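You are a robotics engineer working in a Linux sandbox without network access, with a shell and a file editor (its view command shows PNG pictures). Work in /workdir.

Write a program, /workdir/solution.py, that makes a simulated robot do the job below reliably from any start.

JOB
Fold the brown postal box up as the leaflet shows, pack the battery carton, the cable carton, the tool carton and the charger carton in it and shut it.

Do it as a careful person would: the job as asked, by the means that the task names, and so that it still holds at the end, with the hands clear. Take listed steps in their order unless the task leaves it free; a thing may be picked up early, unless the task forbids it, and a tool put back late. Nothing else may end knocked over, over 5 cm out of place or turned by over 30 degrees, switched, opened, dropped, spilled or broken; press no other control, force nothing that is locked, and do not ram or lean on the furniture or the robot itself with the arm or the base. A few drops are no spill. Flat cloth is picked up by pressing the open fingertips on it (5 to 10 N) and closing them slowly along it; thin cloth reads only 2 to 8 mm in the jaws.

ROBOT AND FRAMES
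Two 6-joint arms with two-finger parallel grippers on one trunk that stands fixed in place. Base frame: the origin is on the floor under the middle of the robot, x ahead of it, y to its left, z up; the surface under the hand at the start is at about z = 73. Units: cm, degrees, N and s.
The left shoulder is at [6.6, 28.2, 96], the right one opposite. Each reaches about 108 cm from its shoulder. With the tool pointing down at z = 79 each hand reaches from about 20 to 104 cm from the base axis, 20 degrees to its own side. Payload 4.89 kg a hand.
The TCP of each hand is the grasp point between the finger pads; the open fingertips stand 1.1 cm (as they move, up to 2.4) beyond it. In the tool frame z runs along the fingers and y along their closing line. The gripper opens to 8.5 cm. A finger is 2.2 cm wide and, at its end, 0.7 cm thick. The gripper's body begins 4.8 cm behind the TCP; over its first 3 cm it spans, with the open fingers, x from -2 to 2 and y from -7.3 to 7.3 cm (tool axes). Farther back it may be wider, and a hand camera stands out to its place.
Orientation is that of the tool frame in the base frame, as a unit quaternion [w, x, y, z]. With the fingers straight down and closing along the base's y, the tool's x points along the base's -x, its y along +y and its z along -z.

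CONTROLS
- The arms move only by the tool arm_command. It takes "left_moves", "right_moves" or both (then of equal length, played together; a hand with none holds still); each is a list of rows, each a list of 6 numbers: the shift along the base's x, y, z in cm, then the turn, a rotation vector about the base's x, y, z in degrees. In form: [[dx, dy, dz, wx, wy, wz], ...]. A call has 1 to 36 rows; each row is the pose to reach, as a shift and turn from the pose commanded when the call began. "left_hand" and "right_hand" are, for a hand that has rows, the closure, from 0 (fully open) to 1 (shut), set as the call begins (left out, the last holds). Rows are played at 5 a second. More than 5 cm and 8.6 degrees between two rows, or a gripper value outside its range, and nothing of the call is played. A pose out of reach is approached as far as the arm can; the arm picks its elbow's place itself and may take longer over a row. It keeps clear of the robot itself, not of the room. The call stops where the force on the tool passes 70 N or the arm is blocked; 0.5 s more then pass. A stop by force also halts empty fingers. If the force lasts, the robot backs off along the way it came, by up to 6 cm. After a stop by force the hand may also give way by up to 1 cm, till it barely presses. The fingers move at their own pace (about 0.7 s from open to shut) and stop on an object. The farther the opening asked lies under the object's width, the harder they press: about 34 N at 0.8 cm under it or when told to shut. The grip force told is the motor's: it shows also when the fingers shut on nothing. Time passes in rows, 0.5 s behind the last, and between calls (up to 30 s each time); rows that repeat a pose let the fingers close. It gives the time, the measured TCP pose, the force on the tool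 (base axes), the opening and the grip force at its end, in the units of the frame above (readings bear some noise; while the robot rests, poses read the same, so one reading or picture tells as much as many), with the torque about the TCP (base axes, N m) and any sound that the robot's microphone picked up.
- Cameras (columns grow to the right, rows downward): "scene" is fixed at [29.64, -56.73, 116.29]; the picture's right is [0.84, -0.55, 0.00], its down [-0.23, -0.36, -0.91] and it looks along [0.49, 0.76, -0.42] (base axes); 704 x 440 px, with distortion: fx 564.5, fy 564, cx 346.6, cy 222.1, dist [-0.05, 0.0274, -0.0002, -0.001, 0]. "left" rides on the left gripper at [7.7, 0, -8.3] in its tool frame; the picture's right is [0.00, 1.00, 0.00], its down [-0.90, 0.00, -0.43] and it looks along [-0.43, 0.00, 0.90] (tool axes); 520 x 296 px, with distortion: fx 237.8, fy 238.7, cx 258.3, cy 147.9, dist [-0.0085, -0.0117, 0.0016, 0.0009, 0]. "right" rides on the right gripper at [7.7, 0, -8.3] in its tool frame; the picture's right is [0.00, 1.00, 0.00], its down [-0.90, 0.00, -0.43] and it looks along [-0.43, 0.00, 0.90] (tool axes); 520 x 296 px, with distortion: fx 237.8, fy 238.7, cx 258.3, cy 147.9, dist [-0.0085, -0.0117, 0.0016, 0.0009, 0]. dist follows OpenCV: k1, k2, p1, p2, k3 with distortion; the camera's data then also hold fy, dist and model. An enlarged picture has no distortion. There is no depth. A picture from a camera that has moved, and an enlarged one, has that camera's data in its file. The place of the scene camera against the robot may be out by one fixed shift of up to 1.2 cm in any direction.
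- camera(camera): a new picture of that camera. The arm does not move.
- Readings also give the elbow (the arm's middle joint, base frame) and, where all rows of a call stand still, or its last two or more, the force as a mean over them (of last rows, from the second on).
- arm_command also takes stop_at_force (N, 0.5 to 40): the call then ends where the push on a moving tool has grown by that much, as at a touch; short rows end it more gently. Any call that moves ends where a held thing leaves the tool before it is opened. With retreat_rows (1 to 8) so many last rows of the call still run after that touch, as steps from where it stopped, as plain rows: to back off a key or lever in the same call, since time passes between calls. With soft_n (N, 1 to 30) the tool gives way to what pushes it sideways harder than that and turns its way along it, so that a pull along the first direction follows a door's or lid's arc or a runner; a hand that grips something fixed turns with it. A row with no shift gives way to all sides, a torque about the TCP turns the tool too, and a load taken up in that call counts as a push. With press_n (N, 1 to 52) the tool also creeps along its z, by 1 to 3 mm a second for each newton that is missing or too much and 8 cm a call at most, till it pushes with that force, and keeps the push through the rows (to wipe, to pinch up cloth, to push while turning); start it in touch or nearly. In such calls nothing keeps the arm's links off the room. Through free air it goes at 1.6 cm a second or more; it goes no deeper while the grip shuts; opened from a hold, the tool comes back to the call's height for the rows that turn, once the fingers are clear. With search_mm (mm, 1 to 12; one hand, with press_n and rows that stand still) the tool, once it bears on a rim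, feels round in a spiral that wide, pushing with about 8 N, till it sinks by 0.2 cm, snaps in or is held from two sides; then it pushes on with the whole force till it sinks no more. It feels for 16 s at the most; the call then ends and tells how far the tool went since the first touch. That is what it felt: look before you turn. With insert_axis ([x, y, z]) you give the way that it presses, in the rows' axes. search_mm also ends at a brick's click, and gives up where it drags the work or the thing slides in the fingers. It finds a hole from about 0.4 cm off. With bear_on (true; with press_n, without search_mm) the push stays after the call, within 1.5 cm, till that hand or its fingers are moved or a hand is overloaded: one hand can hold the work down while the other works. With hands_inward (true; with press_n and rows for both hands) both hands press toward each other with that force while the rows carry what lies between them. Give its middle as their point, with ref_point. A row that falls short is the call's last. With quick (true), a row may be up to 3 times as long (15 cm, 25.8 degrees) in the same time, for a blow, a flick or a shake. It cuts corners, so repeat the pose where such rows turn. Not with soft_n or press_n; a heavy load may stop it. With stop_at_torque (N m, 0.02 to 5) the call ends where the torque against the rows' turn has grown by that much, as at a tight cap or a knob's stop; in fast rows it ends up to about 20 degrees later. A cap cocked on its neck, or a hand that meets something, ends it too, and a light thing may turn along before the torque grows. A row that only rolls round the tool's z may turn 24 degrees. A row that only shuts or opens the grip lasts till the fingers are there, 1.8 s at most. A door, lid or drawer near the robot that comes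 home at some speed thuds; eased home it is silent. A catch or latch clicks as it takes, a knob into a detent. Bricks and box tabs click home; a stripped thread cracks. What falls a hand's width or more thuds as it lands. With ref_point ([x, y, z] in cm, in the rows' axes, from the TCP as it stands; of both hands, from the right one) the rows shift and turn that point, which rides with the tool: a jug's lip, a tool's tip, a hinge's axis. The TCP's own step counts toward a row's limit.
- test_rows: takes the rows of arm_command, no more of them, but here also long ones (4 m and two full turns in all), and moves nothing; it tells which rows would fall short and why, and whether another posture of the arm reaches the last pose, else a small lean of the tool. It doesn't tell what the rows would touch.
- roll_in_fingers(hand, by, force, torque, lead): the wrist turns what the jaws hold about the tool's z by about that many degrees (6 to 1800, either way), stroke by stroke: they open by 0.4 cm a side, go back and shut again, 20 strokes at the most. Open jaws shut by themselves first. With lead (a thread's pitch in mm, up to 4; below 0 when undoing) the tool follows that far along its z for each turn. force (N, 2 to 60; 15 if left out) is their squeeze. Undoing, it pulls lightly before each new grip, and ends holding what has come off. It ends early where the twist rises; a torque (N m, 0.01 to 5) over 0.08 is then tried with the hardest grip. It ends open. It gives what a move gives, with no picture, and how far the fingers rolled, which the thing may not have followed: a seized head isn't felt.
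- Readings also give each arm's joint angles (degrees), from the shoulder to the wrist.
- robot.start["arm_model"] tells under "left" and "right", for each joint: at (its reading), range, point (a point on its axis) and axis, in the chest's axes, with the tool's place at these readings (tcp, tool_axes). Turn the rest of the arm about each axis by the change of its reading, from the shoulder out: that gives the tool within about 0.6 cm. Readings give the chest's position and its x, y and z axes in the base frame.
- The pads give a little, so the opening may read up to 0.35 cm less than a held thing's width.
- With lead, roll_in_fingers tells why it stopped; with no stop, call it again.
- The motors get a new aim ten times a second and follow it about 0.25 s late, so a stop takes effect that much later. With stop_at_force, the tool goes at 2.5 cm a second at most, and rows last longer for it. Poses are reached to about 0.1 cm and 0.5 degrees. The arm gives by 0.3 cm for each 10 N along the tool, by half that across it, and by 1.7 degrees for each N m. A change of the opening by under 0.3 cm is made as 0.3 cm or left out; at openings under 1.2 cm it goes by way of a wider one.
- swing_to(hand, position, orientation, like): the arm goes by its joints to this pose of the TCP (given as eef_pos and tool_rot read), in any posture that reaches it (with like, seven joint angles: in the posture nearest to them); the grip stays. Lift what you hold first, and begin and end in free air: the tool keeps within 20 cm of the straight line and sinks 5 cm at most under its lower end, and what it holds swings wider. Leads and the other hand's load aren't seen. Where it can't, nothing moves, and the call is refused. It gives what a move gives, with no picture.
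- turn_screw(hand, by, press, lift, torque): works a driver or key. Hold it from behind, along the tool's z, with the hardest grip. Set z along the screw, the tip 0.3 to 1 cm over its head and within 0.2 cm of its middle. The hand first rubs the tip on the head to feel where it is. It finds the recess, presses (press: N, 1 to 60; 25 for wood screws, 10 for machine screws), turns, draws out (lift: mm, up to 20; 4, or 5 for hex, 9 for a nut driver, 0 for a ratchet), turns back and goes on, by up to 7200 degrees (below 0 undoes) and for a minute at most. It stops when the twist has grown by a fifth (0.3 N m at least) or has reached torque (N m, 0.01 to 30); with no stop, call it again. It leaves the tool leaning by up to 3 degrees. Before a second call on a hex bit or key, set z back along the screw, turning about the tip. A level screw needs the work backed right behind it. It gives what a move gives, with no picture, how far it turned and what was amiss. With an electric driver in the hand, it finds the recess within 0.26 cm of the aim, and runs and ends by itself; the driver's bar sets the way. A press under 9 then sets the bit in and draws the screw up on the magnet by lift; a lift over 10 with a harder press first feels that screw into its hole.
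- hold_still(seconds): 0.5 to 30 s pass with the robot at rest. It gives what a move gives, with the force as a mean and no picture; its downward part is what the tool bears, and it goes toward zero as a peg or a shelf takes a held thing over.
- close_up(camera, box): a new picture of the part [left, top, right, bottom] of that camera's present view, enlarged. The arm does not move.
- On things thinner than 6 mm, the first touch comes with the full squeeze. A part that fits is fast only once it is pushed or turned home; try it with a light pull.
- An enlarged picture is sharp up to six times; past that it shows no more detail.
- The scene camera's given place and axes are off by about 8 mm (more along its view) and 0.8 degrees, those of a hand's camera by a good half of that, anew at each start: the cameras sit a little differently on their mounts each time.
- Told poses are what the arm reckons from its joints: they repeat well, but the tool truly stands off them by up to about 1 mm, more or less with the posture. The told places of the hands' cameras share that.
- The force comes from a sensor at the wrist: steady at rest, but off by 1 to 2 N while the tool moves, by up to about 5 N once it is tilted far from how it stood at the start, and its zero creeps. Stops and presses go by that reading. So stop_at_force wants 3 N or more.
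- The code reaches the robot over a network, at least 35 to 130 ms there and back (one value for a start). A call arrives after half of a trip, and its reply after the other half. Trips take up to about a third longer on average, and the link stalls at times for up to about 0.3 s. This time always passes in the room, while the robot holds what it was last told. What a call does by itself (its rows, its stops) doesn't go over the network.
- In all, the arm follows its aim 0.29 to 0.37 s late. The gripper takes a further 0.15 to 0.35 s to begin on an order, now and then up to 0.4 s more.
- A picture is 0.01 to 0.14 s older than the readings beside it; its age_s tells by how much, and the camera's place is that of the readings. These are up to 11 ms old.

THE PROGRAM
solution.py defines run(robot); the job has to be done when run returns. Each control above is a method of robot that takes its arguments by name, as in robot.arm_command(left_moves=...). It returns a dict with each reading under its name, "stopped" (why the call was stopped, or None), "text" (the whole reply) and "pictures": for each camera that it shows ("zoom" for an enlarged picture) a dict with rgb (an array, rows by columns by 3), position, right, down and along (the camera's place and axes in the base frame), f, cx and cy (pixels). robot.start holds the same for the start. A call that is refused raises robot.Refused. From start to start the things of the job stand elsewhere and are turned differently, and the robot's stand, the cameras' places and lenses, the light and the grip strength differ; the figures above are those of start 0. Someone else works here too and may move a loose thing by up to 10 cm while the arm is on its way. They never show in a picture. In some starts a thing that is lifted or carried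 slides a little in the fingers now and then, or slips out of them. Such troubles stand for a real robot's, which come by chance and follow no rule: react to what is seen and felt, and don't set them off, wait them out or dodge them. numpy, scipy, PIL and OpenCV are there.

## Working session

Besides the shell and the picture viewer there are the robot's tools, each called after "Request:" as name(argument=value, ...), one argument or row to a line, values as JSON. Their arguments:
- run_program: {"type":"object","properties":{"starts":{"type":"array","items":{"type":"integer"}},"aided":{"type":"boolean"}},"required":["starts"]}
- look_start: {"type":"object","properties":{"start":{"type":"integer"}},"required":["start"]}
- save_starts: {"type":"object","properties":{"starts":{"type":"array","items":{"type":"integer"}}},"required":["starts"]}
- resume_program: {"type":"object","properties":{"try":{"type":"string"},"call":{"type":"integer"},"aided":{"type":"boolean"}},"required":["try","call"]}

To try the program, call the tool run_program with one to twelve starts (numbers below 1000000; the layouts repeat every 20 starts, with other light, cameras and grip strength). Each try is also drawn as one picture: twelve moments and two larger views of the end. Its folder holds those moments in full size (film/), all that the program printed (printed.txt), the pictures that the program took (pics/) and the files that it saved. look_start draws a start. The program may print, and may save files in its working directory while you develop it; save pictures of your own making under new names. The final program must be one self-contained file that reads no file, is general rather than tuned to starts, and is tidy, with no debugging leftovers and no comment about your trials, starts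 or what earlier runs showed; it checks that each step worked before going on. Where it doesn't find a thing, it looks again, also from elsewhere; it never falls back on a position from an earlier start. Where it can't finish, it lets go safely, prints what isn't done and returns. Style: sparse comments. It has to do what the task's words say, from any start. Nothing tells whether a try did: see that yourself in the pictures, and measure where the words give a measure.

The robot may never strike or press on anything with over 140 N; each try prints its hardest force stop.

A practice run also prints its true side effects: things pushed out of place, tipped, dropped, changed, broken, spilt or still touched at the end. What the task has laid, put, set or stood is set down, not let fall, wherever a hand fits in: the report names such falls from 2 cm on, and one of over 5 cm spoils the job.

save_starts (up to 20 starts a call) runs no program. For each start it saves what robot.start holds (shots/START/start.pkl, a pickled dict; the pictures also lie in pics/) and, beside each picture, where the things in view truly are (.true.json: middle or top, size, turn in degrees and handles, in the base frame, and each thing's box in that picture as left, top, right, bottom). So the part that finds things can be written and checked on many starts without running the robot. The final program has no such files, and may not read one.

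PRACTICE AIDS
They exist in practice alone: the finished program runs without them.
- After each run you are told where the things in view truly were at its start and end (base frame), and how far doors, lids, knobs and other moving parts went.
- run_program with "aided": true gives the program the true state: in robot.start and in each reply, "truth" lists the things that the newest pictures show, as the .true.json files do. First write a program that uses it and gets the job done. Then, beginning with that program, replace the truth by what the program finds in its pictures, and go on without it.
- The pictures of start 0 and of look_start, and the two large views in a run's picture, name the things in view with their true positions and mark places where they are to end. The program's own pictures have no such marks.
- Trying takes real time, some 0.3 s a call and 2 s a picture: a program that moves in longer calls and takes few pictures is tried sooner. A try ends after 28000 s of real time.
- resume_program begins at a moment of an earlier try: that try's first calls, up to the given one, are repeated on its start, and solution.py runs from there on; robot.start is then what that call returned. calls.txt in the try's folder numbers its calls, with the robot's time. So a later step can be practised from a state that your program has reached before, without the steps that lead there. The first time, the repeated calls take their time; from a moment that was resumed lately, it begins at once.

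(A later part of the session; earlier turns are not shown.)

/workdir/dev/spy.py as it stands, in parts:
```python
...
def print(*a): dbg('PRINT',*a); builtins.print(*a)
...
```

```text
truly, parts that move: brown postal box inner wall turns from 90 (shut) to 0 (open) degrees: -0 at the start, -0 to 107.9 on the way, 88.4 at the end; brown postal box left front ear turns from 90 (shut) to 0 (open) degrees: -0 at the start, -27.8 to 156.6 on the way, 89.6 at the end; brown postal box wall top turns from 90 (shut) to 0 (open) degrees: -0 at the start, -0 to 97.5 on the way, 90.8 at the end; brown postal box front wall turns from 90 (shut) to 0 (open) degrees: -0 at the start, -0.1 to 92.3 on the way, 89.4 at the end; brown postal box right lid wing turns from 90 (shut) to 0 (open) degrees: 0 at the start, 0 to 99.5 on the way, 87.7 at the end; brown postal box right front ear turns from 90 (shut) to 0 (open) degrees: -0 at the start, -23.5 to 155.8 on the way, 89.6 at the end; brown postal box left side turns from 90 (shut) to 0 (open) degrees: 0 at the start, 0 to 146.1 on the way, 89.4 at the end; brown postal box lid flap turns from 90 (shut) to 0 (open) degrees: 0 at the start, 0 to 158.5 on the way, 92.9 at the end
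The box is folded, packed and shut.

start 111: the program ran to its end; ended at 780 s after 317 calls; force stops 0; side effects: none; picture: runs/051_start111/film.png
truly, at the start (base frame, cm): brown postal box middle [54.1, 4.7, 73.1], turned 1.0 degrees; battery carton middle [42.0, 40.5, 73.8], turned 22.0 degrees; brown postal box inside top [54.1, 4.9, 73.3], turned 1.0 degrees; cable carton middle [68.2, 41.0, 74.0], turned -48.0 degrees; tool carton middle [50.7, -32.8, 73.9], turned 105.0 degrees; charger carton middle [64.1, -21.8, 74.2], turned 162.0 degrees; postal box leaflet middle [79.0, 0.7, 86.3], turned -89.0 degrees; brown postal box right front ear middle [65.4, -5.9, 73.1], turned to -0.0 degrees (shut 90.0, open 0.0); brown postal box inner wall middle [54.4, -11.5, 73.1], turned to 0.0 degrees (shut 90.0, open 0.0); brown postal box wall top middle [54.3, -8.7, 73.1], turned to -0.0 degrees (shut 90.0, open 0.0); brown postal box front wall middle [54.3, -5.9, 73.1], turned to -0.0 degrees (shut 90.0, open 0.0); brown postal box right side middle [65.2, 4.9, 73.1], turned to 0.0 degrees (shut 90.0, open 0.0); brown postal box lid flap middle [53.6, 35.0, 73.1], turned to 0.0 degrees (shut 90.0, open 0.0); brown postal box lid middle [53.7, 25.4, 73.1], turned to 0.0 degrees (shut 90.0, open 0.0); brown postal box left lid wing middle [43.7, 25.6, 73.1], turned to 0.0 degrees (shut 90.0, open 0.0); brown postal box right lid wing middle [63.8, 25.9, 73.1], turned to 0.0 degrees (shut 90.0, open 0.0)
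truly, at the end (base frame, cm): brown postal box middle [50.3, -11.8, 73.1], turned 2.0 degrees; brown postal box inside top [50.3, -11.7, 73.3], turned 2.0 degrees; brown postal box wall top middle [50.5, -19.7, 78.0], turned to 92.2 degrees (shut 90.0, open 0.0); brown postal box back wall middle [50.0, -3.7, 75.6], turned to 90.5 degrees (shut 90.0, open 0.0); brown postal box lid flap middle [50.5, -18.9, 76.2], turned to 92.9 degrees (shut 90.0, open 0.0); brown postal box front wall middle [50.5, -20.0, 75.6], turned to 89.4 degrees (shut 90.0, open 0.0); brown postal box lid middle [50.3, -11.4, 78.1], turned to 88.8 degrees (shut 90.0, open 0.0); brown postal box inner wall middle [50.5, -19.3, 75.6], turned to 86.9 degrees (shut 90.0, open 0.0); brown postal box right lid wing middle [58.5, -11.5, 76.3], turned to 87.7 degrees (shut 90.0, open 0.0); brown postal box right side middle [58.9, -11.6, 75.6], turned to 89.4 degrees (shut 90.0, open 0.0); brown postal box left lid wing middle [42.0, -12.0, 76.3], turned to 87.8 degrees (shut 90.0, open 0.0); brown postal box left side middle [41.6, -12.1, 75.6], turned to 89.6 degrees (shut 90.0, open 0.0); postal box leaflet middle [79.0, 0.7, 86.3], turned -89.0 degrees; new screen middle [52.5, -49.5, 74.0], turned -90.0 degrees; wooden parts rest middle [52.5, -49.5, 73.4], turned -90.0 degrees; red pressure pad middle [61.5, -49.5, 74.3], turned -90.0 degrees
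truly, parts that move: brown postal box right front ear turns from 90 (shut) to 0 (open) degrees: -0 at the start, -23.6 to 154.2 on the way, 89.6 at the end; brown postal box inner wall turns from 90 (shut) to 0 (open) degrees: 0 at the start, 0 to 109.8 on the way, 86.9 at the end; brown postal box wall top turns from 90 (shut) to 0 (open) degrees: -0 at the start, -0 to 97.4 on the way, 92.2 at the end; brown postal box front wall turns from 90 (shut) to 0 (open) degrees: -0 at the start, -0.1 to 92.1 on the way, 89.4 at the end; brown postal box right side turns from 90 (shut) to 0 (open) degrees: 0 at the start, 0 to 144.6 on the way, 89.4 at the end; brown postal box lid flap turns from 90 (shut) to 0 (open) degrees: 0 at the start, 0 to 158.3 on the way, 92.9 at the end; brown postal box lid turns from 90 (shut) to 0 (open) degrees: 0 at the start, -0.8 to 88.8 on the way, 88.8 at the end; brown postal box left lid wing turns from 90 (shut) to 0 (open) degrees: 0 at the start, 0 to 98 on the way, 87.8 at the end
The box is folded, packed and shut.

start 113: the program ran to its end; ended at 777 s after 326 calls; force stops 0; side effects: none; picture: runs/051_start113/film.png
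truly, at the start (base frame, cm): brown postal box middle [53.3, -9.3, 73.2], turned 19.0 degrees; battery carton middle [55.8, 28.0, 73.8], turned -32.0 degrees; brown postal box inside top [53.2, -9.1, 73.3], turned 19.0 degrees; cable carton middle [68.8, 29.7, 74.0], turned -29.0 degrees; tool carton middle [50.2, -39.1, 73.9], turned 94.0 degrees; charger carton middle [41.0, -31.8, 74.2], turned 118.0 degrees; brown postal box right lid wing middle [55.9, 13.9, 73.1], turned to 0.0 degrees (shut 90.0, open 0.0); brown postal box lid middle [46.4, 10.3, 73.1], turned to 0.0 degrees (shut 90.0, open 0.0); brown postal box right back ear middle [60.3, 4.3, 73.2], turned to 0.0 degrees (shut 90.0, open 0.0); brown postal box lid flap middle [43.3, 19.4, 73.1], turned to 0.0 degrees (shut 90.0, open 0.0); brown postal box back wall middle [49.8, 0.7, 73.2], turned to -0.0 degrees (shut 90.0, open 0.0); brown postal box inner wall middle [58.6, -24.6, 73.1], turned to 0.0 degrees (shut 90.0, open 0.0); brown postal box wall top middle [57.7, -22.0, 73.1], turned to 0.0 degrees (shut 90.0, open 0.0); brown postal box right front ear middle [67.3, -15.8, 73.2], turned to 0.0 degrees (shut 90.0, open 0.0); postal box leaflet middle [78.9, -0.6, 86.3], turned -89.0 degrees; brown postal box front wall middle [56.8, -19.3, 73.1], turned to 0.0 degrees (shut 90.0, open 0.0)
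truly, at the end (base frame, cm): brown postal box inside top [49.9, -12.1, 73.3], turned 4.0 degrees; brown postal box wall top middle [50.4, -20.1, 78.1], turned to 89.7 degrees (shut 90.0, open 0.0); brown postal box back wall middle [49.4, -4.2, 75.6], turned to 90.5 degrees (shut 90.0, open 0.0); brown postal box lid flap middle [50.3, -19.3, 76.2], turned to 95.1 degrees (shut 90.0, open 0.0); brown postal box front wall middle [50.4, -20.4, 75.6], turned to 89.4 degrees (shut 90.0, open 0.0); brown postal box lid middle [49.8, -11.8, 78.1], turned to 89.0 degrees (shut 90.0, open 0.0); brown postal box right lid wing middle [58.1, -11.6, 76.2], turned to 87.7 degrees (shut 90.0, open 0.0); brown postal box right side middle [58.5, -11.7, 75.6], turned to 89.1 degrees (shut 90.0, open 0.0); brown postal box left lid wing middle [41.6, -12.7, 76.2], turned to 87.8 degrees (shut 90.0, open 0.0); brown postal box left side middle [41.2, -12.8, 75.6], turned to 89.8 degrees (shut 90.0, open 0.0); postal box leaflet middle [79.0, -0.6, 86.3], turned -89.0 degrees; new screen middle [52.5, -59.5, 74.0], turned -90.0 degrees; wooden parts rest middle [52.5, -59.5, 73.4], turned -90.0 degrees; red pressure pad middle [61.5, -59.5, 74.3], turned -90.0 degrees; open yellow phone middle [43.5, -59.5, 74.3], turned -90.0 degrees
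truly, parts that move: brown postal box right lid wing turns from 90 (shut) to 0 (open) degrees: 0 at the start, 0 to 98.2 on the way, 87.7 at the end; brown postal box lid turns from 90 (shut) to 0 (open) degrees: 0 at the start, -0.9 to 89 on the way, 89 at the end; brown postal box right back ear turns from 90 (shut) to 0 (open) degrees: 0 at the start, -24.4 to 154.4 on the way, 90 at the end; brown postal box lid flap turns from 90 (shut) to 0 (open) degrees: 0 at the start, 0 to 162 on the way, 95.1 at the end; brown postal box back wall turns from 90 (shut) to 0 (open) degrees: -0 at the start, -0.2 to 90.5 on the way, 90.5 at the end; brown postal box inner wall turns from 90 (shut) to 0 (open) degrees: 0 at the start, 0 to 106.9 on the way, 89.5 at the end; brown postal box wall top turns from 90 (shut) to 0 (open) degrees: 0 at the start, 0 to 97 on the way, 89.7 at the end; brown postal box right front ear turns from 90 (shut) to 0 (open) degrees: 0 at the start, -24.5 to 154.2 on the way, 89.6 at the end
The box is folded, packed and shut.

start 115: the program ran to its end; ended at 729 s after 307 calls; force stops 0; side effects: none; picture: runs/051_start115/film.png
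truly, at the start (base frame, cm): brown postal box middle [51.2, -10.6, 73.1], turned -8.0 degrees; battery carton middle [42.1, 25.5, 73.8], turned 67.0 degrees; brown postal box inside top [51.3, -10.5, 73.3], turned -8.0 degrees; cable carton middle [65.9, 29.1, 74.0], turned 102.0 degrees; tool carton middle [51.0, -40.5, 73.9], turned -172.0 degrees; charger carton middle [65.8, -32.1, 74.2], turned -13.0 degrees; brown postal box lid flap middle [55.7, 19.4, 73.1], turned to 0.0 degrees (shut 90.0, open 0.0); brown postal box inner wall middle [48.9, -26.6, 73.1], turned to 0.0 degrees (shut 90.0, open 0.0); brown postal box right front ear middle [60.7, -22.9, 73.1], turned to -0.0 degrees (shut 90.0, open 0.0); brown postal box wall top middle [49.3, -23.9, 73.1], turned to -0.0 degrees (shut 90.0, open 0.0); brown postal box lid middle [54.3, 9.9, 73.1], turned to 0.0 degrees (shut 90.0, open 0.0); brown postal box front wall middle [49.7, -21.2, 73.1], turned to -0.0 degrees (shut 90.0, open 0.0); brown postal box left lid wing middle [44.3, 11.7, 73.1], turned to 0.0 degrees (shut 90.0, open 0.0); brown postal box right lid wing middle [64.3, 8.7, 73.1], turned to 0.0 degrees (shut 90.0, open 0.0); brown postal box back wall middle [52.8, -0.1, 73.1], turned to -0.0 degrees (shut 90.0, open 0.0); brown postal box left front ear middle [38.7, -19.6, 73.1], turned to -0.0 degrees (shut 90.0, open 0.0)
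truly, at the end (base frame, cm): brown postal box middle [49.7, -12.1, 73.1], turned 5.0 degrees; brown postal box inside top [49.7, -12.0, 73.3], turned 5.0 degrees; brown postal box wall top middle [50.4, -20.0, 78.0], turned to 92.5 degrees (shut 90.0, open 0.0); brown postal box back wall middle [49.0, -4.0, 75.6], turned to 90.5 degrees (shut 90.0, open 0.0); brown postal box lid flap middle [50.3, -19.2, 76.1], turned to 93.8 degrees (shut 90.0, open 0.0); brown postal box front wall middle [50.4, -20.3, 75.6], turned to 89.4 degrees (shut 90.0, open 0.0); brown postal box inner wall middle [50.4, -19.6, 75.6], turned to 86.6 degrees (shut 90.0, open 0.0); brown postal box lid middle [49.7, -11.7, 78.1], turned to 89.3 degrees (shut 90.0, open 0.0); brown postal box right lid wing middle [57.9, -11.3, 76.2], turned to 87.7 degrees (shut 90.0, open 0.0); brown postal box right side middle [58.3, -11.4, 75.6], turned to 89.5 degrees (shut 90.0, open 0.0); brown postal box left lid wing middle [41.5, -12.7, 76.2], turned to 87.8 degrees (shut 90.0, open 0.0); brown postal box left side middle [41.1, -12.9, 75.6], turned to 89.9 degrees (shut 90.0, open 0.0); postal box leaflet middle [78.3, -1.9, 86.3], turned -87.0 degrees; new screen middle [52.5, -59.5, 74.0], turned -90.0 degrees; wooden parts rest middle [52.5, -59.5, 73.4], turned -90.0 degrees; red pressure pad middle [61.5, -59.5, 74.3], turned -90.0 degrees
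truly, parts that move: brown postal box lid flap turns from 90 (shut) to 0 (open) degrees: 0 at the start, 0 to 159.9 on the way, 93.8 at the end; brown postal box inner wall turns from 90 (shut) to 0 (open) degrees: 0 at the start, 0 to 107.9 on the way, 86.6 at the end; brown postal box right front ear turns from 90 (shut) to 0 (open) degrees: -0 at the start, -26.4 to 154.4 on the way, 89.6 at the end; brown postal box wall top turns from 90 (shut) to 0 (open) degrees: -0 at the start, -0 to 98.1 on the way, 92.5 at the end; brown postal box lid turns from 90 (shut) to 0 (open) degrees: 0 at the start, -0.8 to 89.3 on the way, 89.3 at the end; brown postal box front wall turns from 90 (shut) to 0 (open) degrees: -0 at the start, -0.1 to 91.8 on the way, 89.4 at the end; brown postal box left lid wing turns from 90 (shut) to 0 (open) degrees: 0 at the start, 0 to 98.6 on the way, 87.8 at the end; brown postal box right lid wing turns from 90 (shut) to 0 (open) degrees: 0 at the start, 0 to 97.5 on the way, 87.7 at the end
The box is folded, packed and shut.

start 116: the program ran to its end; ended at 774 s after 319 calls; force stops 0; side effects: none; picture: runs/051_start116/film.png
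truly, at the start (base frame, cm): brown postal box middle [57.8, -17.8, 73.1], turned 1.0 degrees; battery carton middle [53.4, 23.8, 73.8], turned -136.0 degrees; brown postal box inside top [57.8, -17.6, 73.3], turned 1.0 degrees; cable carton middle [66.4, 21.8, 74.0], turned -133.0 degrees; tool carton middle [65.5, -43.0, 73.9], turned -139.0 degrees; charger carton middle [50.4, -46.8, 74.2], turned 150.0 degrees; brown postal box inner wall middle [58.0, -33.9, 73.1], turned to 0.0 degrees (shut 90.0, open 0.0); brown postal box left front ear middle [46.8, -28.6, 73.1], turned to -0.0 degrees (shut 90.0, open 0.0); brown postal box wall top middle [58.0, -31.2, 73.1], turned to -0.0 degrees (shut 90.0, open 0.0); brown postal box lid flap middle [57.6, 12.6, 73.1], turned to 0.0 degrees (shut 90.0, open 0.0); brown postal box front wall middle [57.9, -28.4, 73.1], turned to -0.0 degrees (shut 90.0, open 0.0); brown postal box lid middle [57.7, 3.0, 73.1], turned to 0.0 degrees (shut 90.0, open 0.0); brown postal box left lid wing middle [47.6, 3.2, 73.1], turned to 0.0 degrees (shut 90.0, open 0.0); open yellow phone middle [48.5, -64.5, 74.3], turned -90.0 degrees; new screen middle [57.5, -64.5, 74.0], turned -90.0 degrees; brown postal box right lid wing middle [67.7, 3.4, 73.1], turned to 0.0 degrees (shut 90.0, open 0.0)
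truly, at the end (base frame, cm): brown postal box inside top [55.5, -12.3, 73.3], turned 0.0 degrees; brown postal box wall top middle [55.6, -20.3, 78.1], turned to 90.3 degrees (shut 90.0, open 0.0); brown postal box back wall middle [55.4, -4.3, 75.6], turned to 90.5 degrees (shut 90.0, open 0.0); brown postal box lid flap middle [55.6, -19.5, 76.1], turned to 92.6 degrees (shut 90.0, open 0.0); brown postal box front wall middle [55.6, -20.6, 75.6], turned to 89.4 degrees (shut 90.0, open 0.0); brown postal box lid middle [55.5, -12.0, 78.1], turned to 89.3 degrees (shut 90.0, open 0.0); brown postal box right lid wing middle [63.8, -12.3, 76.2], turned to 87.7 degrees (shut 90.0, open 0.0); brown postal box right side middle [64.2, -12.4, 75.6], turned to 89.2 degrees (shut 90.0, open 0.0); brown postal box left lid wing middle [47.2, -12.4, 76.2], turned to 87.8 degrees (shut 90.0, open 0.0); brown postal box left side middle [46.8, -12.5, 75.6], turned to 89.6 degrees (shut 90.0, open 0.0); postal box leaflet middle [83.5, -12.0, 86.3], turned -92.0 degrees; new screen middle [57.5, -64.5, 74.0], turned -90.0 degrees; wooden parts rest middle [57.5, -64.5, 73.4], turned -90.0 degrees; red pressure pad middle [66.5, -64.5, 74.3], turned -90.0 degrees; open yellow phone middle [48.5, -64.5, 74.3], turned -90.0 degrees
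truly, parts that move: brown postal box inner wall turns from 90 (shut) to 0 (open) degrees: 0 at the start, 0 to 108.7 on the way, 88.9 at the end; brown postal box left front ear turns from 90 (shut) to 0 (open) degrees: -0 at the start, -28.5 to 155 on the way, 89.6 at the end; brown postal box wall top turns from 90 (shut) to 0 (open) degrees: -0 at the start, -0 to 97.2 on the way, 90.3 at the end; brown postal box lid flap turns from 90 (shut) to 0 (open) degrees: 0 at the start, 0 to 157.9 on the way, 92.6 at the end; brown postal box front wall turns from 90 (shut) to 0 (open) degrees: -0 at the start, -0.1 to 91.9 on the way, 89.4 at the end; brown postal box lid turns from 90 (shut) to 0 (open) degrees: 0 at the start, -0.7 to 89.3 on the way, 89.3 at the end; brown postal box left lid wing turns from 90 (shut) to 0 (open) degrees: 0 at the start, 0 to 100.9 on the way, 87.8 at the end; brown postal box right lid wing turns from 90 (shut) to 0 (open) degrees: 0 at the start, 0 to 93.6 on the way, 87.7 at the end
The box is folded, packed and shut.

start 117: the program ran to its end; ended at 763 s after 321 calls; force stops 0; side effects: none; picture: runs/051_start117/film.png
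truly, at the start (base frame, cm): brown postal box middle [63.1, -13.3, 73.1], turned -4.0 degrees; battery carton middle [51.3, 31.3, 73.8], turned 71.0 degrees; brown postal box inside top [63.1, -13.2, 73.3], turned -4.0 degrees; cable carton middle [65.5, 30.4, 74.0], turned 18.0 degrees; tool carton middle [65.3, -46.2, 73.9], turned -164.0 degrees; charger carton middle [81.3, -34.9, 74.2], turned 138.0 degrees; brown postal box lid flap middle [65.2, 17.0, 73.1], turned to 0.0 degrees (shut 90.0, open 0.0); brown postal box right lid wing middle [74.6, 7.0, 73.1], turned to 0.0 degrees (shut 90.0, open 0.0); brown postal box lid middle [64.5, 7.3, 73.1], turned to 0.0 degrees (shut 90.0, open 0.0); brown postal box inner wall middle [61.9, -29.4, 73.1], turned to 0.0 degrees (shut 90.0, open 0.0); brown postal box right front ear middle [73.4, -24.8, 73.1], turned to -0.0 degrees (shut 90.0, open 0.0); brown postal box wall top middle [62.1, -26.7, 73.1], turned to -0.0 degrees (shut 90.0, open 0.0); brown postal box left lid wing middle [54.5, 8.4, 73.1], turned to 0.0 degrees (shut 90.0, open 0.0); brown postal box front wall middle [62.3, -23.9, 73.1], turned to -0.0 degrees (shut 90.0, open 0.0); postal box leaflet middle [88.1, -2.5, 86.3], turned -86.0 degrees; brown postal box right side middle [74.2, -14.1, 73.1], turned to 0.0 degrees (shut 90.0, open 0.0)
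truly, at the end (base frame, cm): brown postal box middle [60.1, -12.5, 73.1], turned 4.0 degrees; brown postal box inside top [60.0, -12.3, 73.3], turned 4.0 degrees; brown postal box wall top middle [60.6, -20.3, 78.0], turned to 90.7 degrees (shut 90.0, open 0.0); brown postal box back wall middle [59.5, -4.4, 75.6], turned to 90.5 degrees (shut 90.0, open 0.0); brown postal box lid flap middle [60.5, -19.5, 76.1], turned to 93.8 degrees (shut 90.0, open 0.0); brown postal box front wall middle [60.6, -20.6, 75.6], turned to 89.4 degrees (shut 90.0, open 0.0); brown postal box inner wall middle [60.6, -19.9, 75.6], turned to 88.4 degrees (shut 90.0, open 0.0); brown postal box lid middle [60.0, -12.0, 78.1], turned to 89.4 degrees (shut 90.0, open 0.0); brown postal box right lid wing middle [68.3, -11.8, 76.2], turned to 87.7 degrees (shut 90.0, open 0.0); brown postal box right side middle [68.7, -11.9, 75.6], turned to 89.2 degrees (shut 90.0, open 0.0); brown postal box left lid wing middle [51.8, -12.9, 76.2], turned to 87.8 degrees (shut 90.0, open 0.0); brown postal box left side middle [51.4, -13.1, 75.6], turned to 89.7 degrees (shut 90.0, open 0.0); postal box leaflet middle [88.1, -2.5, 86.3], turned -86.0 degrees; new screen middle [62.5, -59.5, 74.0], turned -90.0 degrees; wooden parts rest middle [62.5, -59.5, 73.4], turned -90.0 degrees; red pressure pad middle [71.5, -59.5, 74.3], turned -90.0 degrees
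truly, parts that move: brown postal box lid flap turns from 90 (shut) to 0 (open) degrees: 0 at the start, 0 to 159.7 on the way, 93.8 at the end; brown postal box right lid wing turns from 90 (shut) to 0 (open) degrees: 0 at the start, 0 to 97.6 on the way, 87.7 at the end; brown postal box lid turns from 90 (shut) to 0 (open) degrees: 0 at the start, -0.8 to 89.4 on the way, 89.4 at the end; brown postal box inner wall turns from 90 (shut) to 0 (open) degrees: 0 at the start, 0 to 106.2 on the way, 88.4 at the end; brown postal box right front ear turns from 90 (shut) to 0 (open) degrees: -0 at the start, -23.9 to 153.5 on the way, 89.6 at the end; brown postal box wall top turns from 90 (shut) to 0 (open) degrees: -0 at the start, -0 to 97.7 on the way, 90.7 at the end; brown postal box left lid wing turns from 90 (shut) to 0 (open) degrees: 0 at the start, 0 to 98.8 on the way, 87.8 at the end; brown postal box front wall turns from 90 (shut) to 0 (open) degrees: -0 at the start, -0.1 to 91.7 on the way, 89.4 at the end
The box is folded, packed and shut.

start 118: the program ran to its end; ended at 769 s after 329 calls; force stops 0; side effects: none; picture: runs/051_start118/film.png
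truly, at the start (base frame, cm): brown postal box middle [59.0, -12.4, 73.1], turned 13.0 degrees; battery carton middle [67.9, 21.3, 73.8], turned -116.0 degrees; brown postal box inside top [59.0, -12.2, 73.3], turned 13.0 degrees; cable carton middle [78.5, 23.3, 74.0], turned 151.0 degrees; tool carton middle [61.7, -39.0, 73.9], turned 99.0 degrees; charger carton middle [76.9, -40.0, 74.2], turned 34.0 degrees; brown postal box lid flap middle [52.1, 17.2, 73.1], turned to 0.0 degrees (shut 90.0, open 0.0); brown postal box lid middle [54.3, 7.8, 73.1], turned to -0.0 degrees (shut 90.0, open 0.0); brown postal box right lid wing middle [64.0, 10.4, 73.1], turned to 0.0 degrees (shut 90.0, open 0.0); brown postal box left lid wing middle [44.4, 5.8, 73.1], turned to 0.0 degrees (shut 90.0, open 0.0); brown postal box back wall middle [56.6, -2.0, 73.1], turned to -0.0 degrees (shut 90.0, open 0.0); brown postal box right back ear middle [67.4, 0.4, 73.1], turned to 0.0 degrees (shut 90.0, open 0.0); brown postal box left back ear middle [45.8, -4.6, 73.1], turned to 0.0 degrees (shut 90.0, open 0.0); brown postal box inner wall middle [62.7, -28.1, 73.1], turned to -0.0 degrees (shut 90.0, open 0.0); brown postal box wall top middle [62.1, -25.4, 73.1], turned to -0.0 degrees (shut 90.0, open 0.0); brown postal box left front ear middle [50.7, -25.4, 73.1], turned to -0.0 degrees (shut 90.0, open 0.0)
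truly, at the end (base frame, cm): brown postal box inside top [60.1, -12.0, 73.3], turned 2.0 degrees; brown postal box wall top middle [60.3, -20.1, 78.0], turned to 90.7 degrees (shut 90.0, open 0.0); brown postal box back wall middle [59.9, -4.1, 75.6], turned to 90.5 degrees (shut 90.0, open 0.0); brown postal box lid flap middle [60.3, -19.3, 76.1], turned to 91.7 degrees (shut 90.0, open 0.0); brown postal box front wall middle [60.4, -20.4, 75.6], turned to 89.4 degrees (shut 90.0, open 0.0); brown postal box lid middle [60.1, -11.8, 78.1], turned to 89.2 degrees (shut 90.0, open 0.0); brown postal box right lid wing middle [68.4, -11.8, 76.2], turned to 87.7 degrees (shut 90.0, open 0.0); brown postal box right side middle [68.8, -12.0, 75.6], turned to 89.2 degrees (shut 90.0, open 0.0); brown postal box left lid wing middle [51.8, -12.3, 76.2], turned to 87.8 degrees (shut 90.0, open 0.0); brown postal box left side middle [51.4, -12.5, 75.6], turned to 89.6 degrees (shut 90.0, open 0.0); postal box leaflet middle [88.4, -9.0, 86.3], turned -90.0 degrees; new screen middle [62.5, -64.5, 74.0], turned -90.0 degrees; wooden parts rest middle [62.5, -64.5, 73.4], turned -90.0 degrees; red pressure pad middle [71.5, -64.5, 74.3], turned -90.0 degrees; open yellow phone middle [53.5, -64.5, 74.3], turned -90.0 degrees
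truly, parts that move: brown postal box lid flap turns from 90 (shut) to 0 (open) degrees: 0 at the start, 0 to 156.5 on the way, 91.7 at the end; brown postal box lid turns from 90 (shut) to 0 (open) degrees: -0 at the start, -0.8 to 89.2 on the way, 89.2 at the end; brown postal box right lid wing turns from 90 (shut) to 0 (open) degrees: 0 at the start, 0 to 98.6 on the way, 87.7 at the end; brown postal box left lid wing turns from 90 (shut) to 0 (open) degrees: 0 at the start, 0 to 100.5 on the way, 87.8 at the end; brown postal box back wall turns from 90 (shut) to 0 (open) degrees: -0 at the start, -0.2 to 90.5 on the way, 90.5 at the end; brown postal box right back ear turns from 90 (shut) to 0 (open) degrees: 0 at the start, -21.1 to 153.9 on the way, 90 at the end; brown postal box left back ear turns from 90 (shut) to 0 (open) degrees: 0 at the start, -27.7 to 155.1 on the way, 90 at the end; brown postal box inner wall turns from 90 (shut) to 0 (open) degrees: -0 at the start, -0 to 110.4 on the way, 88.5 at the end
The charger carton slipped out; picking it up again.
The box is folded, packed and shut.

start 119: the program ran to its end; ended at 784 s after 324 calls; force stops 0; side effects: none; picture: runs/051_start119/film.png
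truly, at the start (base frame, cm): brown postal box middle [61.8, -14.7, 73.1], turned 3.0 degrees; battery carton middle [52.2, 31.9, 73.8], turned 116.0 degrees; brown postal box inside top [61.8, -14.5, 73.3], turned 3.0 degrees; cable carton middle [65.5, 30.6, 74.0], turned -163.0 degrees; tool carton middle [64.3, -40.7, 73.9], turned 169.0 degrees; charger carton middle [81.6, -37.3, 74.2], turned 136.0 degrees; brown postal box inner wall middle [62.8, -30.8, 73.1], turned to 0.0 degrees (shut 90.0, open 0.0); brown postal box wall top middle [62.6, -28.1, 73.1], turned to -0.0 degrees (shut 90.0, open 0.0); brown postal box lid flap middle [60.1, 15.6, 73.1], turned to 0.0 degrees (shut 90.0, open 0.0); brown postal box front wall middle [62.5, -25.3, 73.1], turned to -0.0 degrees (shut 90.0, open 0.0); brown postal box left front ear middle [51.4, -26.0, 73.1], turned to -0.0 degrees (shut 90.0, open 0.0); brown postal box left lid wing middle [50.6, 5.8, 73.1], turned to 0.0 degrees (shut 90.0, open 0.0); open yellow phone middle [53.5, -59.5, 74.3], turned -90.0 degrees; new screen middle [62.5, -59.5, 74.0], turned -90.0 degrees; brown postal box lid middle [60.6, 6.0, 73.1], turned to 0.0 degrees (shut 90.0, open 0.0); wooden parts rest middle [62.5, -59.5, 73.4], turned -90.0 degrees
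truly, at the end (base frame, cm): brown postal box inside top [59.7, -12.3, 73.3], turned -2.0 degrees; brown postal box wall top middle [59.4, -20.3, 78.1], turned to 90.1 degrees (shut 90.0, open 0.0); brown postal box back wall middle [60.0, -4.3, 75.6], turned to 90.5 degrees (shut 90.0, open 0.0); brown postal box lid flap middle [59.4, -19.5, 76.2], turned to 93.0 degrees (shut 90.0, open 0.0); brown postal box front wall middle [59.4, -20.6, 75.6], turned to 89.4 degrees (shut 90.0, open 0.0); brown postal box lid middle [59.7, -12.0, 78.1], turned to 89.0 degrees (shut 90.0, open 0.0); brown postal box right lid wing middle [68.0, -12.6, 76.2], turned to 87.7 degrees (shut 90.0, open 0.0); brown postal box right side middle [68.4, -12.8, 75.6], turned to 89.2 degrees (shut 90.0, open 0.0); brown postal box left lid wing middle [51.4, -12.0, 76.2], turned to 87.8 degrees (shut 90.0, open 0.0); brown postal box left side middle [51.0, -12.1, 75.6], turned to 89.6 degrees (shut 90.0, open 0.0); postal box leaflet middle [88.3, -5.2, 86.3], turned -93.0 degrees; new screen middle [62.5, -59.5, 74.0], turned -90.0 degrees; wooden parts rest middle [62.5, -59.5, 73.4], turned -90.0 degrees; red pressure pad middle [71.5, -59.5, 74.3], turned -90.0 degrees; open yellow phone middle [53.5, -59.5, 74.3], turned -90.0 degrees
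truly, parts that move: brown postal box inner wall turns from 90 (shut) to 0 (open) degrees: 0 at the start, 0 to 106.9 on the way, 89 at the end; brown postal box wall top turns from 90 (shut) to 0 (open) degrees: -0 at the start, -0 to 97.3 on the way, 90.1 at the end; brown postal box lid flap turns from 90 (shut) to 0 (open) degrees: 0 at the start, 0 to 158.5 on the way, 93 at the end; brown postal box front wall turns from 90 (shut) to 0 (open) degrees: -0 at the start, -0.1 to 91.9 on the way, 89.4 at the end; brown postal box left front ear turns from 90 (shut) to 0 (open) degrees: -0 at the start, -27 to 155.3 on the way, 89.6 at the end; brown postal box left lid wing turns from 90 (shut) to 0 (open) degrees: 0 at the start, 0 to 99.8 on the way, 87.8 at the end; brown postal box lid turns from 90 (shut) to 0 (open) degrees: 0 at the start, -0.8 to 89 on the way, 89 at the end; brown postal box right front ear turns from 90 (shut) to 0 (open) degrees: -0 at the start, -21.6 to 155.3 on the way, 89.6 at the end
The box is folded, packed and shut.
```

```bash
cd /workdir && cat tmp/mont.py && python3 tmp/mont.py 051 && python3 -c "
from PIL import Image; print(Image.open('tmp/mont.png').size)"; cmp solution.py tmp/final_b.py && echo same; cat runs/051_*/printed.txt | sort | uniq -c
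```

```text
import glob,sys,cv2,numpy as np
rows=[]
for d in sorted(glob.glob(f'/workdir/runs/{sys.argv[1]}_start*')):
    P=sorted(glob.glob(d+'/pics/*.png'))
    n=[int(p.split('/')[-1][:3]) for p in P]
    k=max(i for i in range(3,len(n)) if n[i]-n[i-3]<=7 and n[i]<n[-1]-60)
    a=cv2.imread(P[k-1]); b=cv2.imread(P[-2])
    im=np.hstack([cv2.resize(x,(390,222)) for x in (a,b)])
    cv2.putText(im,d.split('start')[1],(5,20),0,.7,(0,0,255),2); rows.append(im)
if len(rows)%2: rows.append(0*rows[0])
cv2.imwrite('/workdir/tmp/mont.png',np.vstack([np.hstack(rows[i:i+2]) for i in range(0,len(rows),2)]))
(1560, 1110)
same
     10 The box is folded, packed and shut.
      1 The charger carton slipped out; picking it up again.
```

View /workdir/tmp/mont.png

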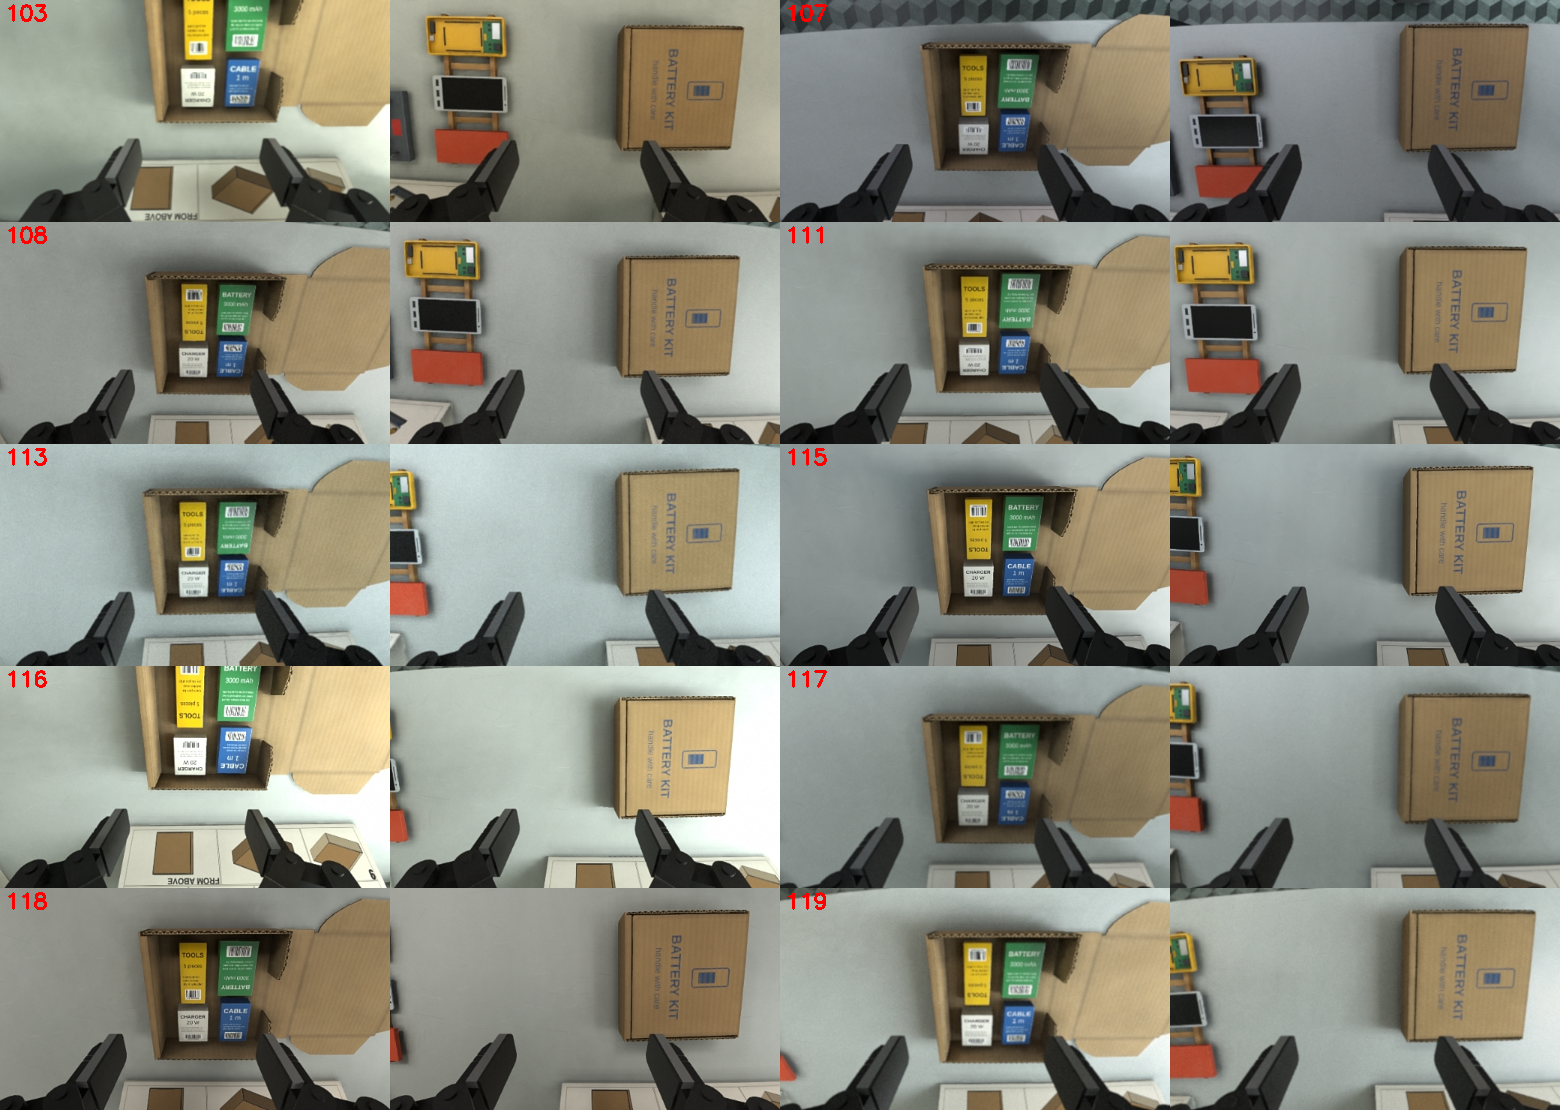

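```bash
cd /workdir && ls runs/051_start118; ls runs/051_start118/pics/*.png | xargs -n1 basename | tr '\n' ' '; echo; head -5 runs/051_start118/calls.txt | cut -c1-250; for d in runs/050_* runs/051_*; do echo "$d $(grep -ci 'left the\|leaves\|slip\|lost' $d/calls.txt)"; done; grep -n "open(\|pickle\|truth\|imwrite\|np.save\|np.load" solution.py
```

```text
calls.txt
film
film.png
pics
printed.txt
solution.py
000_left.png 000_right.png 000_scene.png 002_left.png 003_right.png 006_left.png 007_right.png 009_left.png 010_right.png 013_left.png 014_right.png 018_right.png 025_right.png 041_right.png 046_left.png 060_right.png 066_right.png 082_right.png 087_right.png 093_right.png 105_right.png 110_left.png 116_left.png 128_left.png 133_right.png 138_right.png 175_right.png 178_left.png 180_left.png 185_right.png 186_left.png 193_left.png 195_left.png 197_left.png 204_right.png 205_left.png 211_left.png 213_right.png 216_right.png 221_left.png 222_right.png 228_right.png 231_right.png 233_right.png 241_right.png 243_right.png 248_left.png 249_right.png 255_right.png 257_right.png 259_right.png 261_right.png 264_right.png 267_left.png 278_left.png 283_left.png 293_left.png 303_left.png 308_left.png 313_left.png 325_left.png 329_left.png 348_right.png 361_right.png 374_right.png 376_left.png 
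1 2.5 s arm_command
2 2.6 s camera
3 2.8 s camera
4 6.8 s arm_command
5 6.8 s camera
runs/050_start100 0
runs/050_start101 0
runs/050_start102 0
runs/050_start104 0
runs/050_start105 0
runs/050_start106 0
runs/050_start109 0
runs/050_start110 0
runs/050_start112 0
runs/050_start114 0
runs/051_start103 0
runs/051_start107 0
runs/051_start108 0
runs/051_start111 0
runs/051_start113 0
runs/051_start115 0
runs/051_start116 0
runs/051_start117 0
runs/051_start118 0
runs/051_start119 0
```

```bash
cd /workdir && python3 - <<'E'
import cv2,numpy as np
d='runs/051_start118/pics/'
ims=[]
for n in ['231_right','233_right','241_right','243_right','249_right','255_right']:
    im=cv2.imread(d+n+'.png'); cv2.putText(im,n,(5,20),0,.7,(0,0,255),2); ims.append(im)
cv2.imwrite('tmp/slip118.png',np.vstack([np.hstack(ims[:3]),np.hstack(ims[3:])]))
E
```

```text
(no output)
```

View /workdir/tmp/slip118.png

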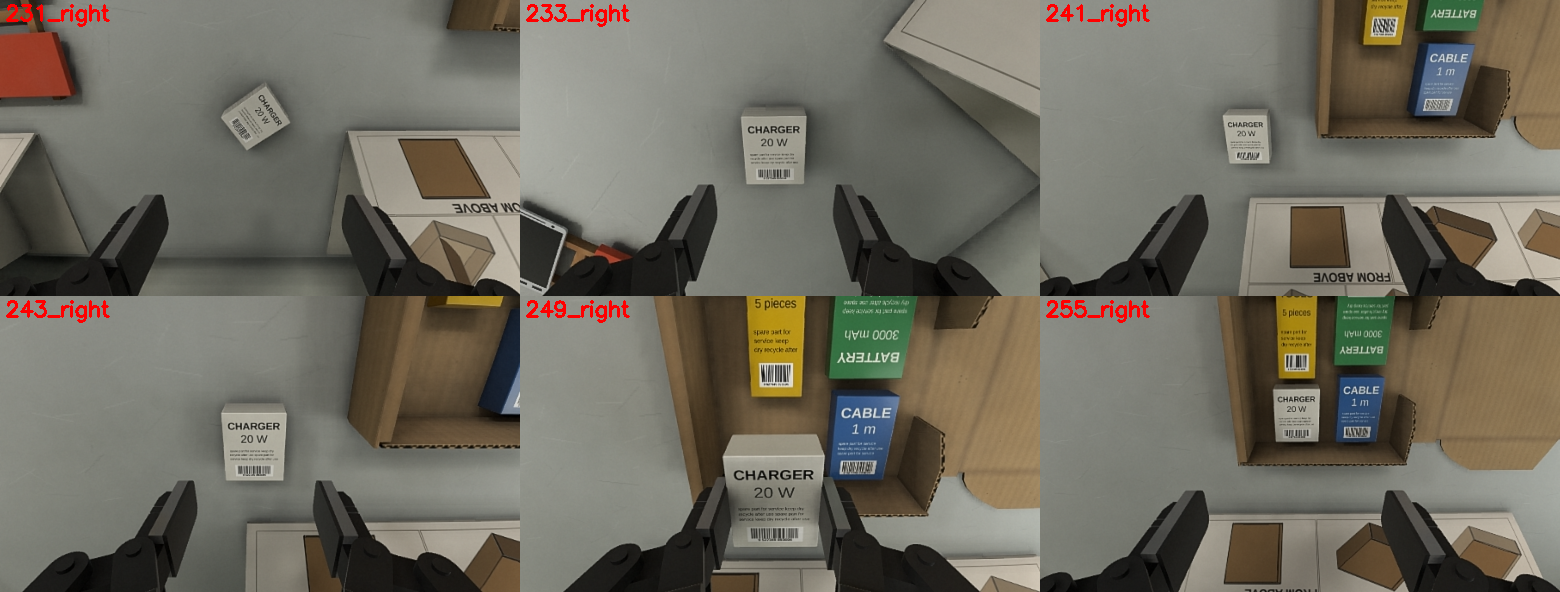

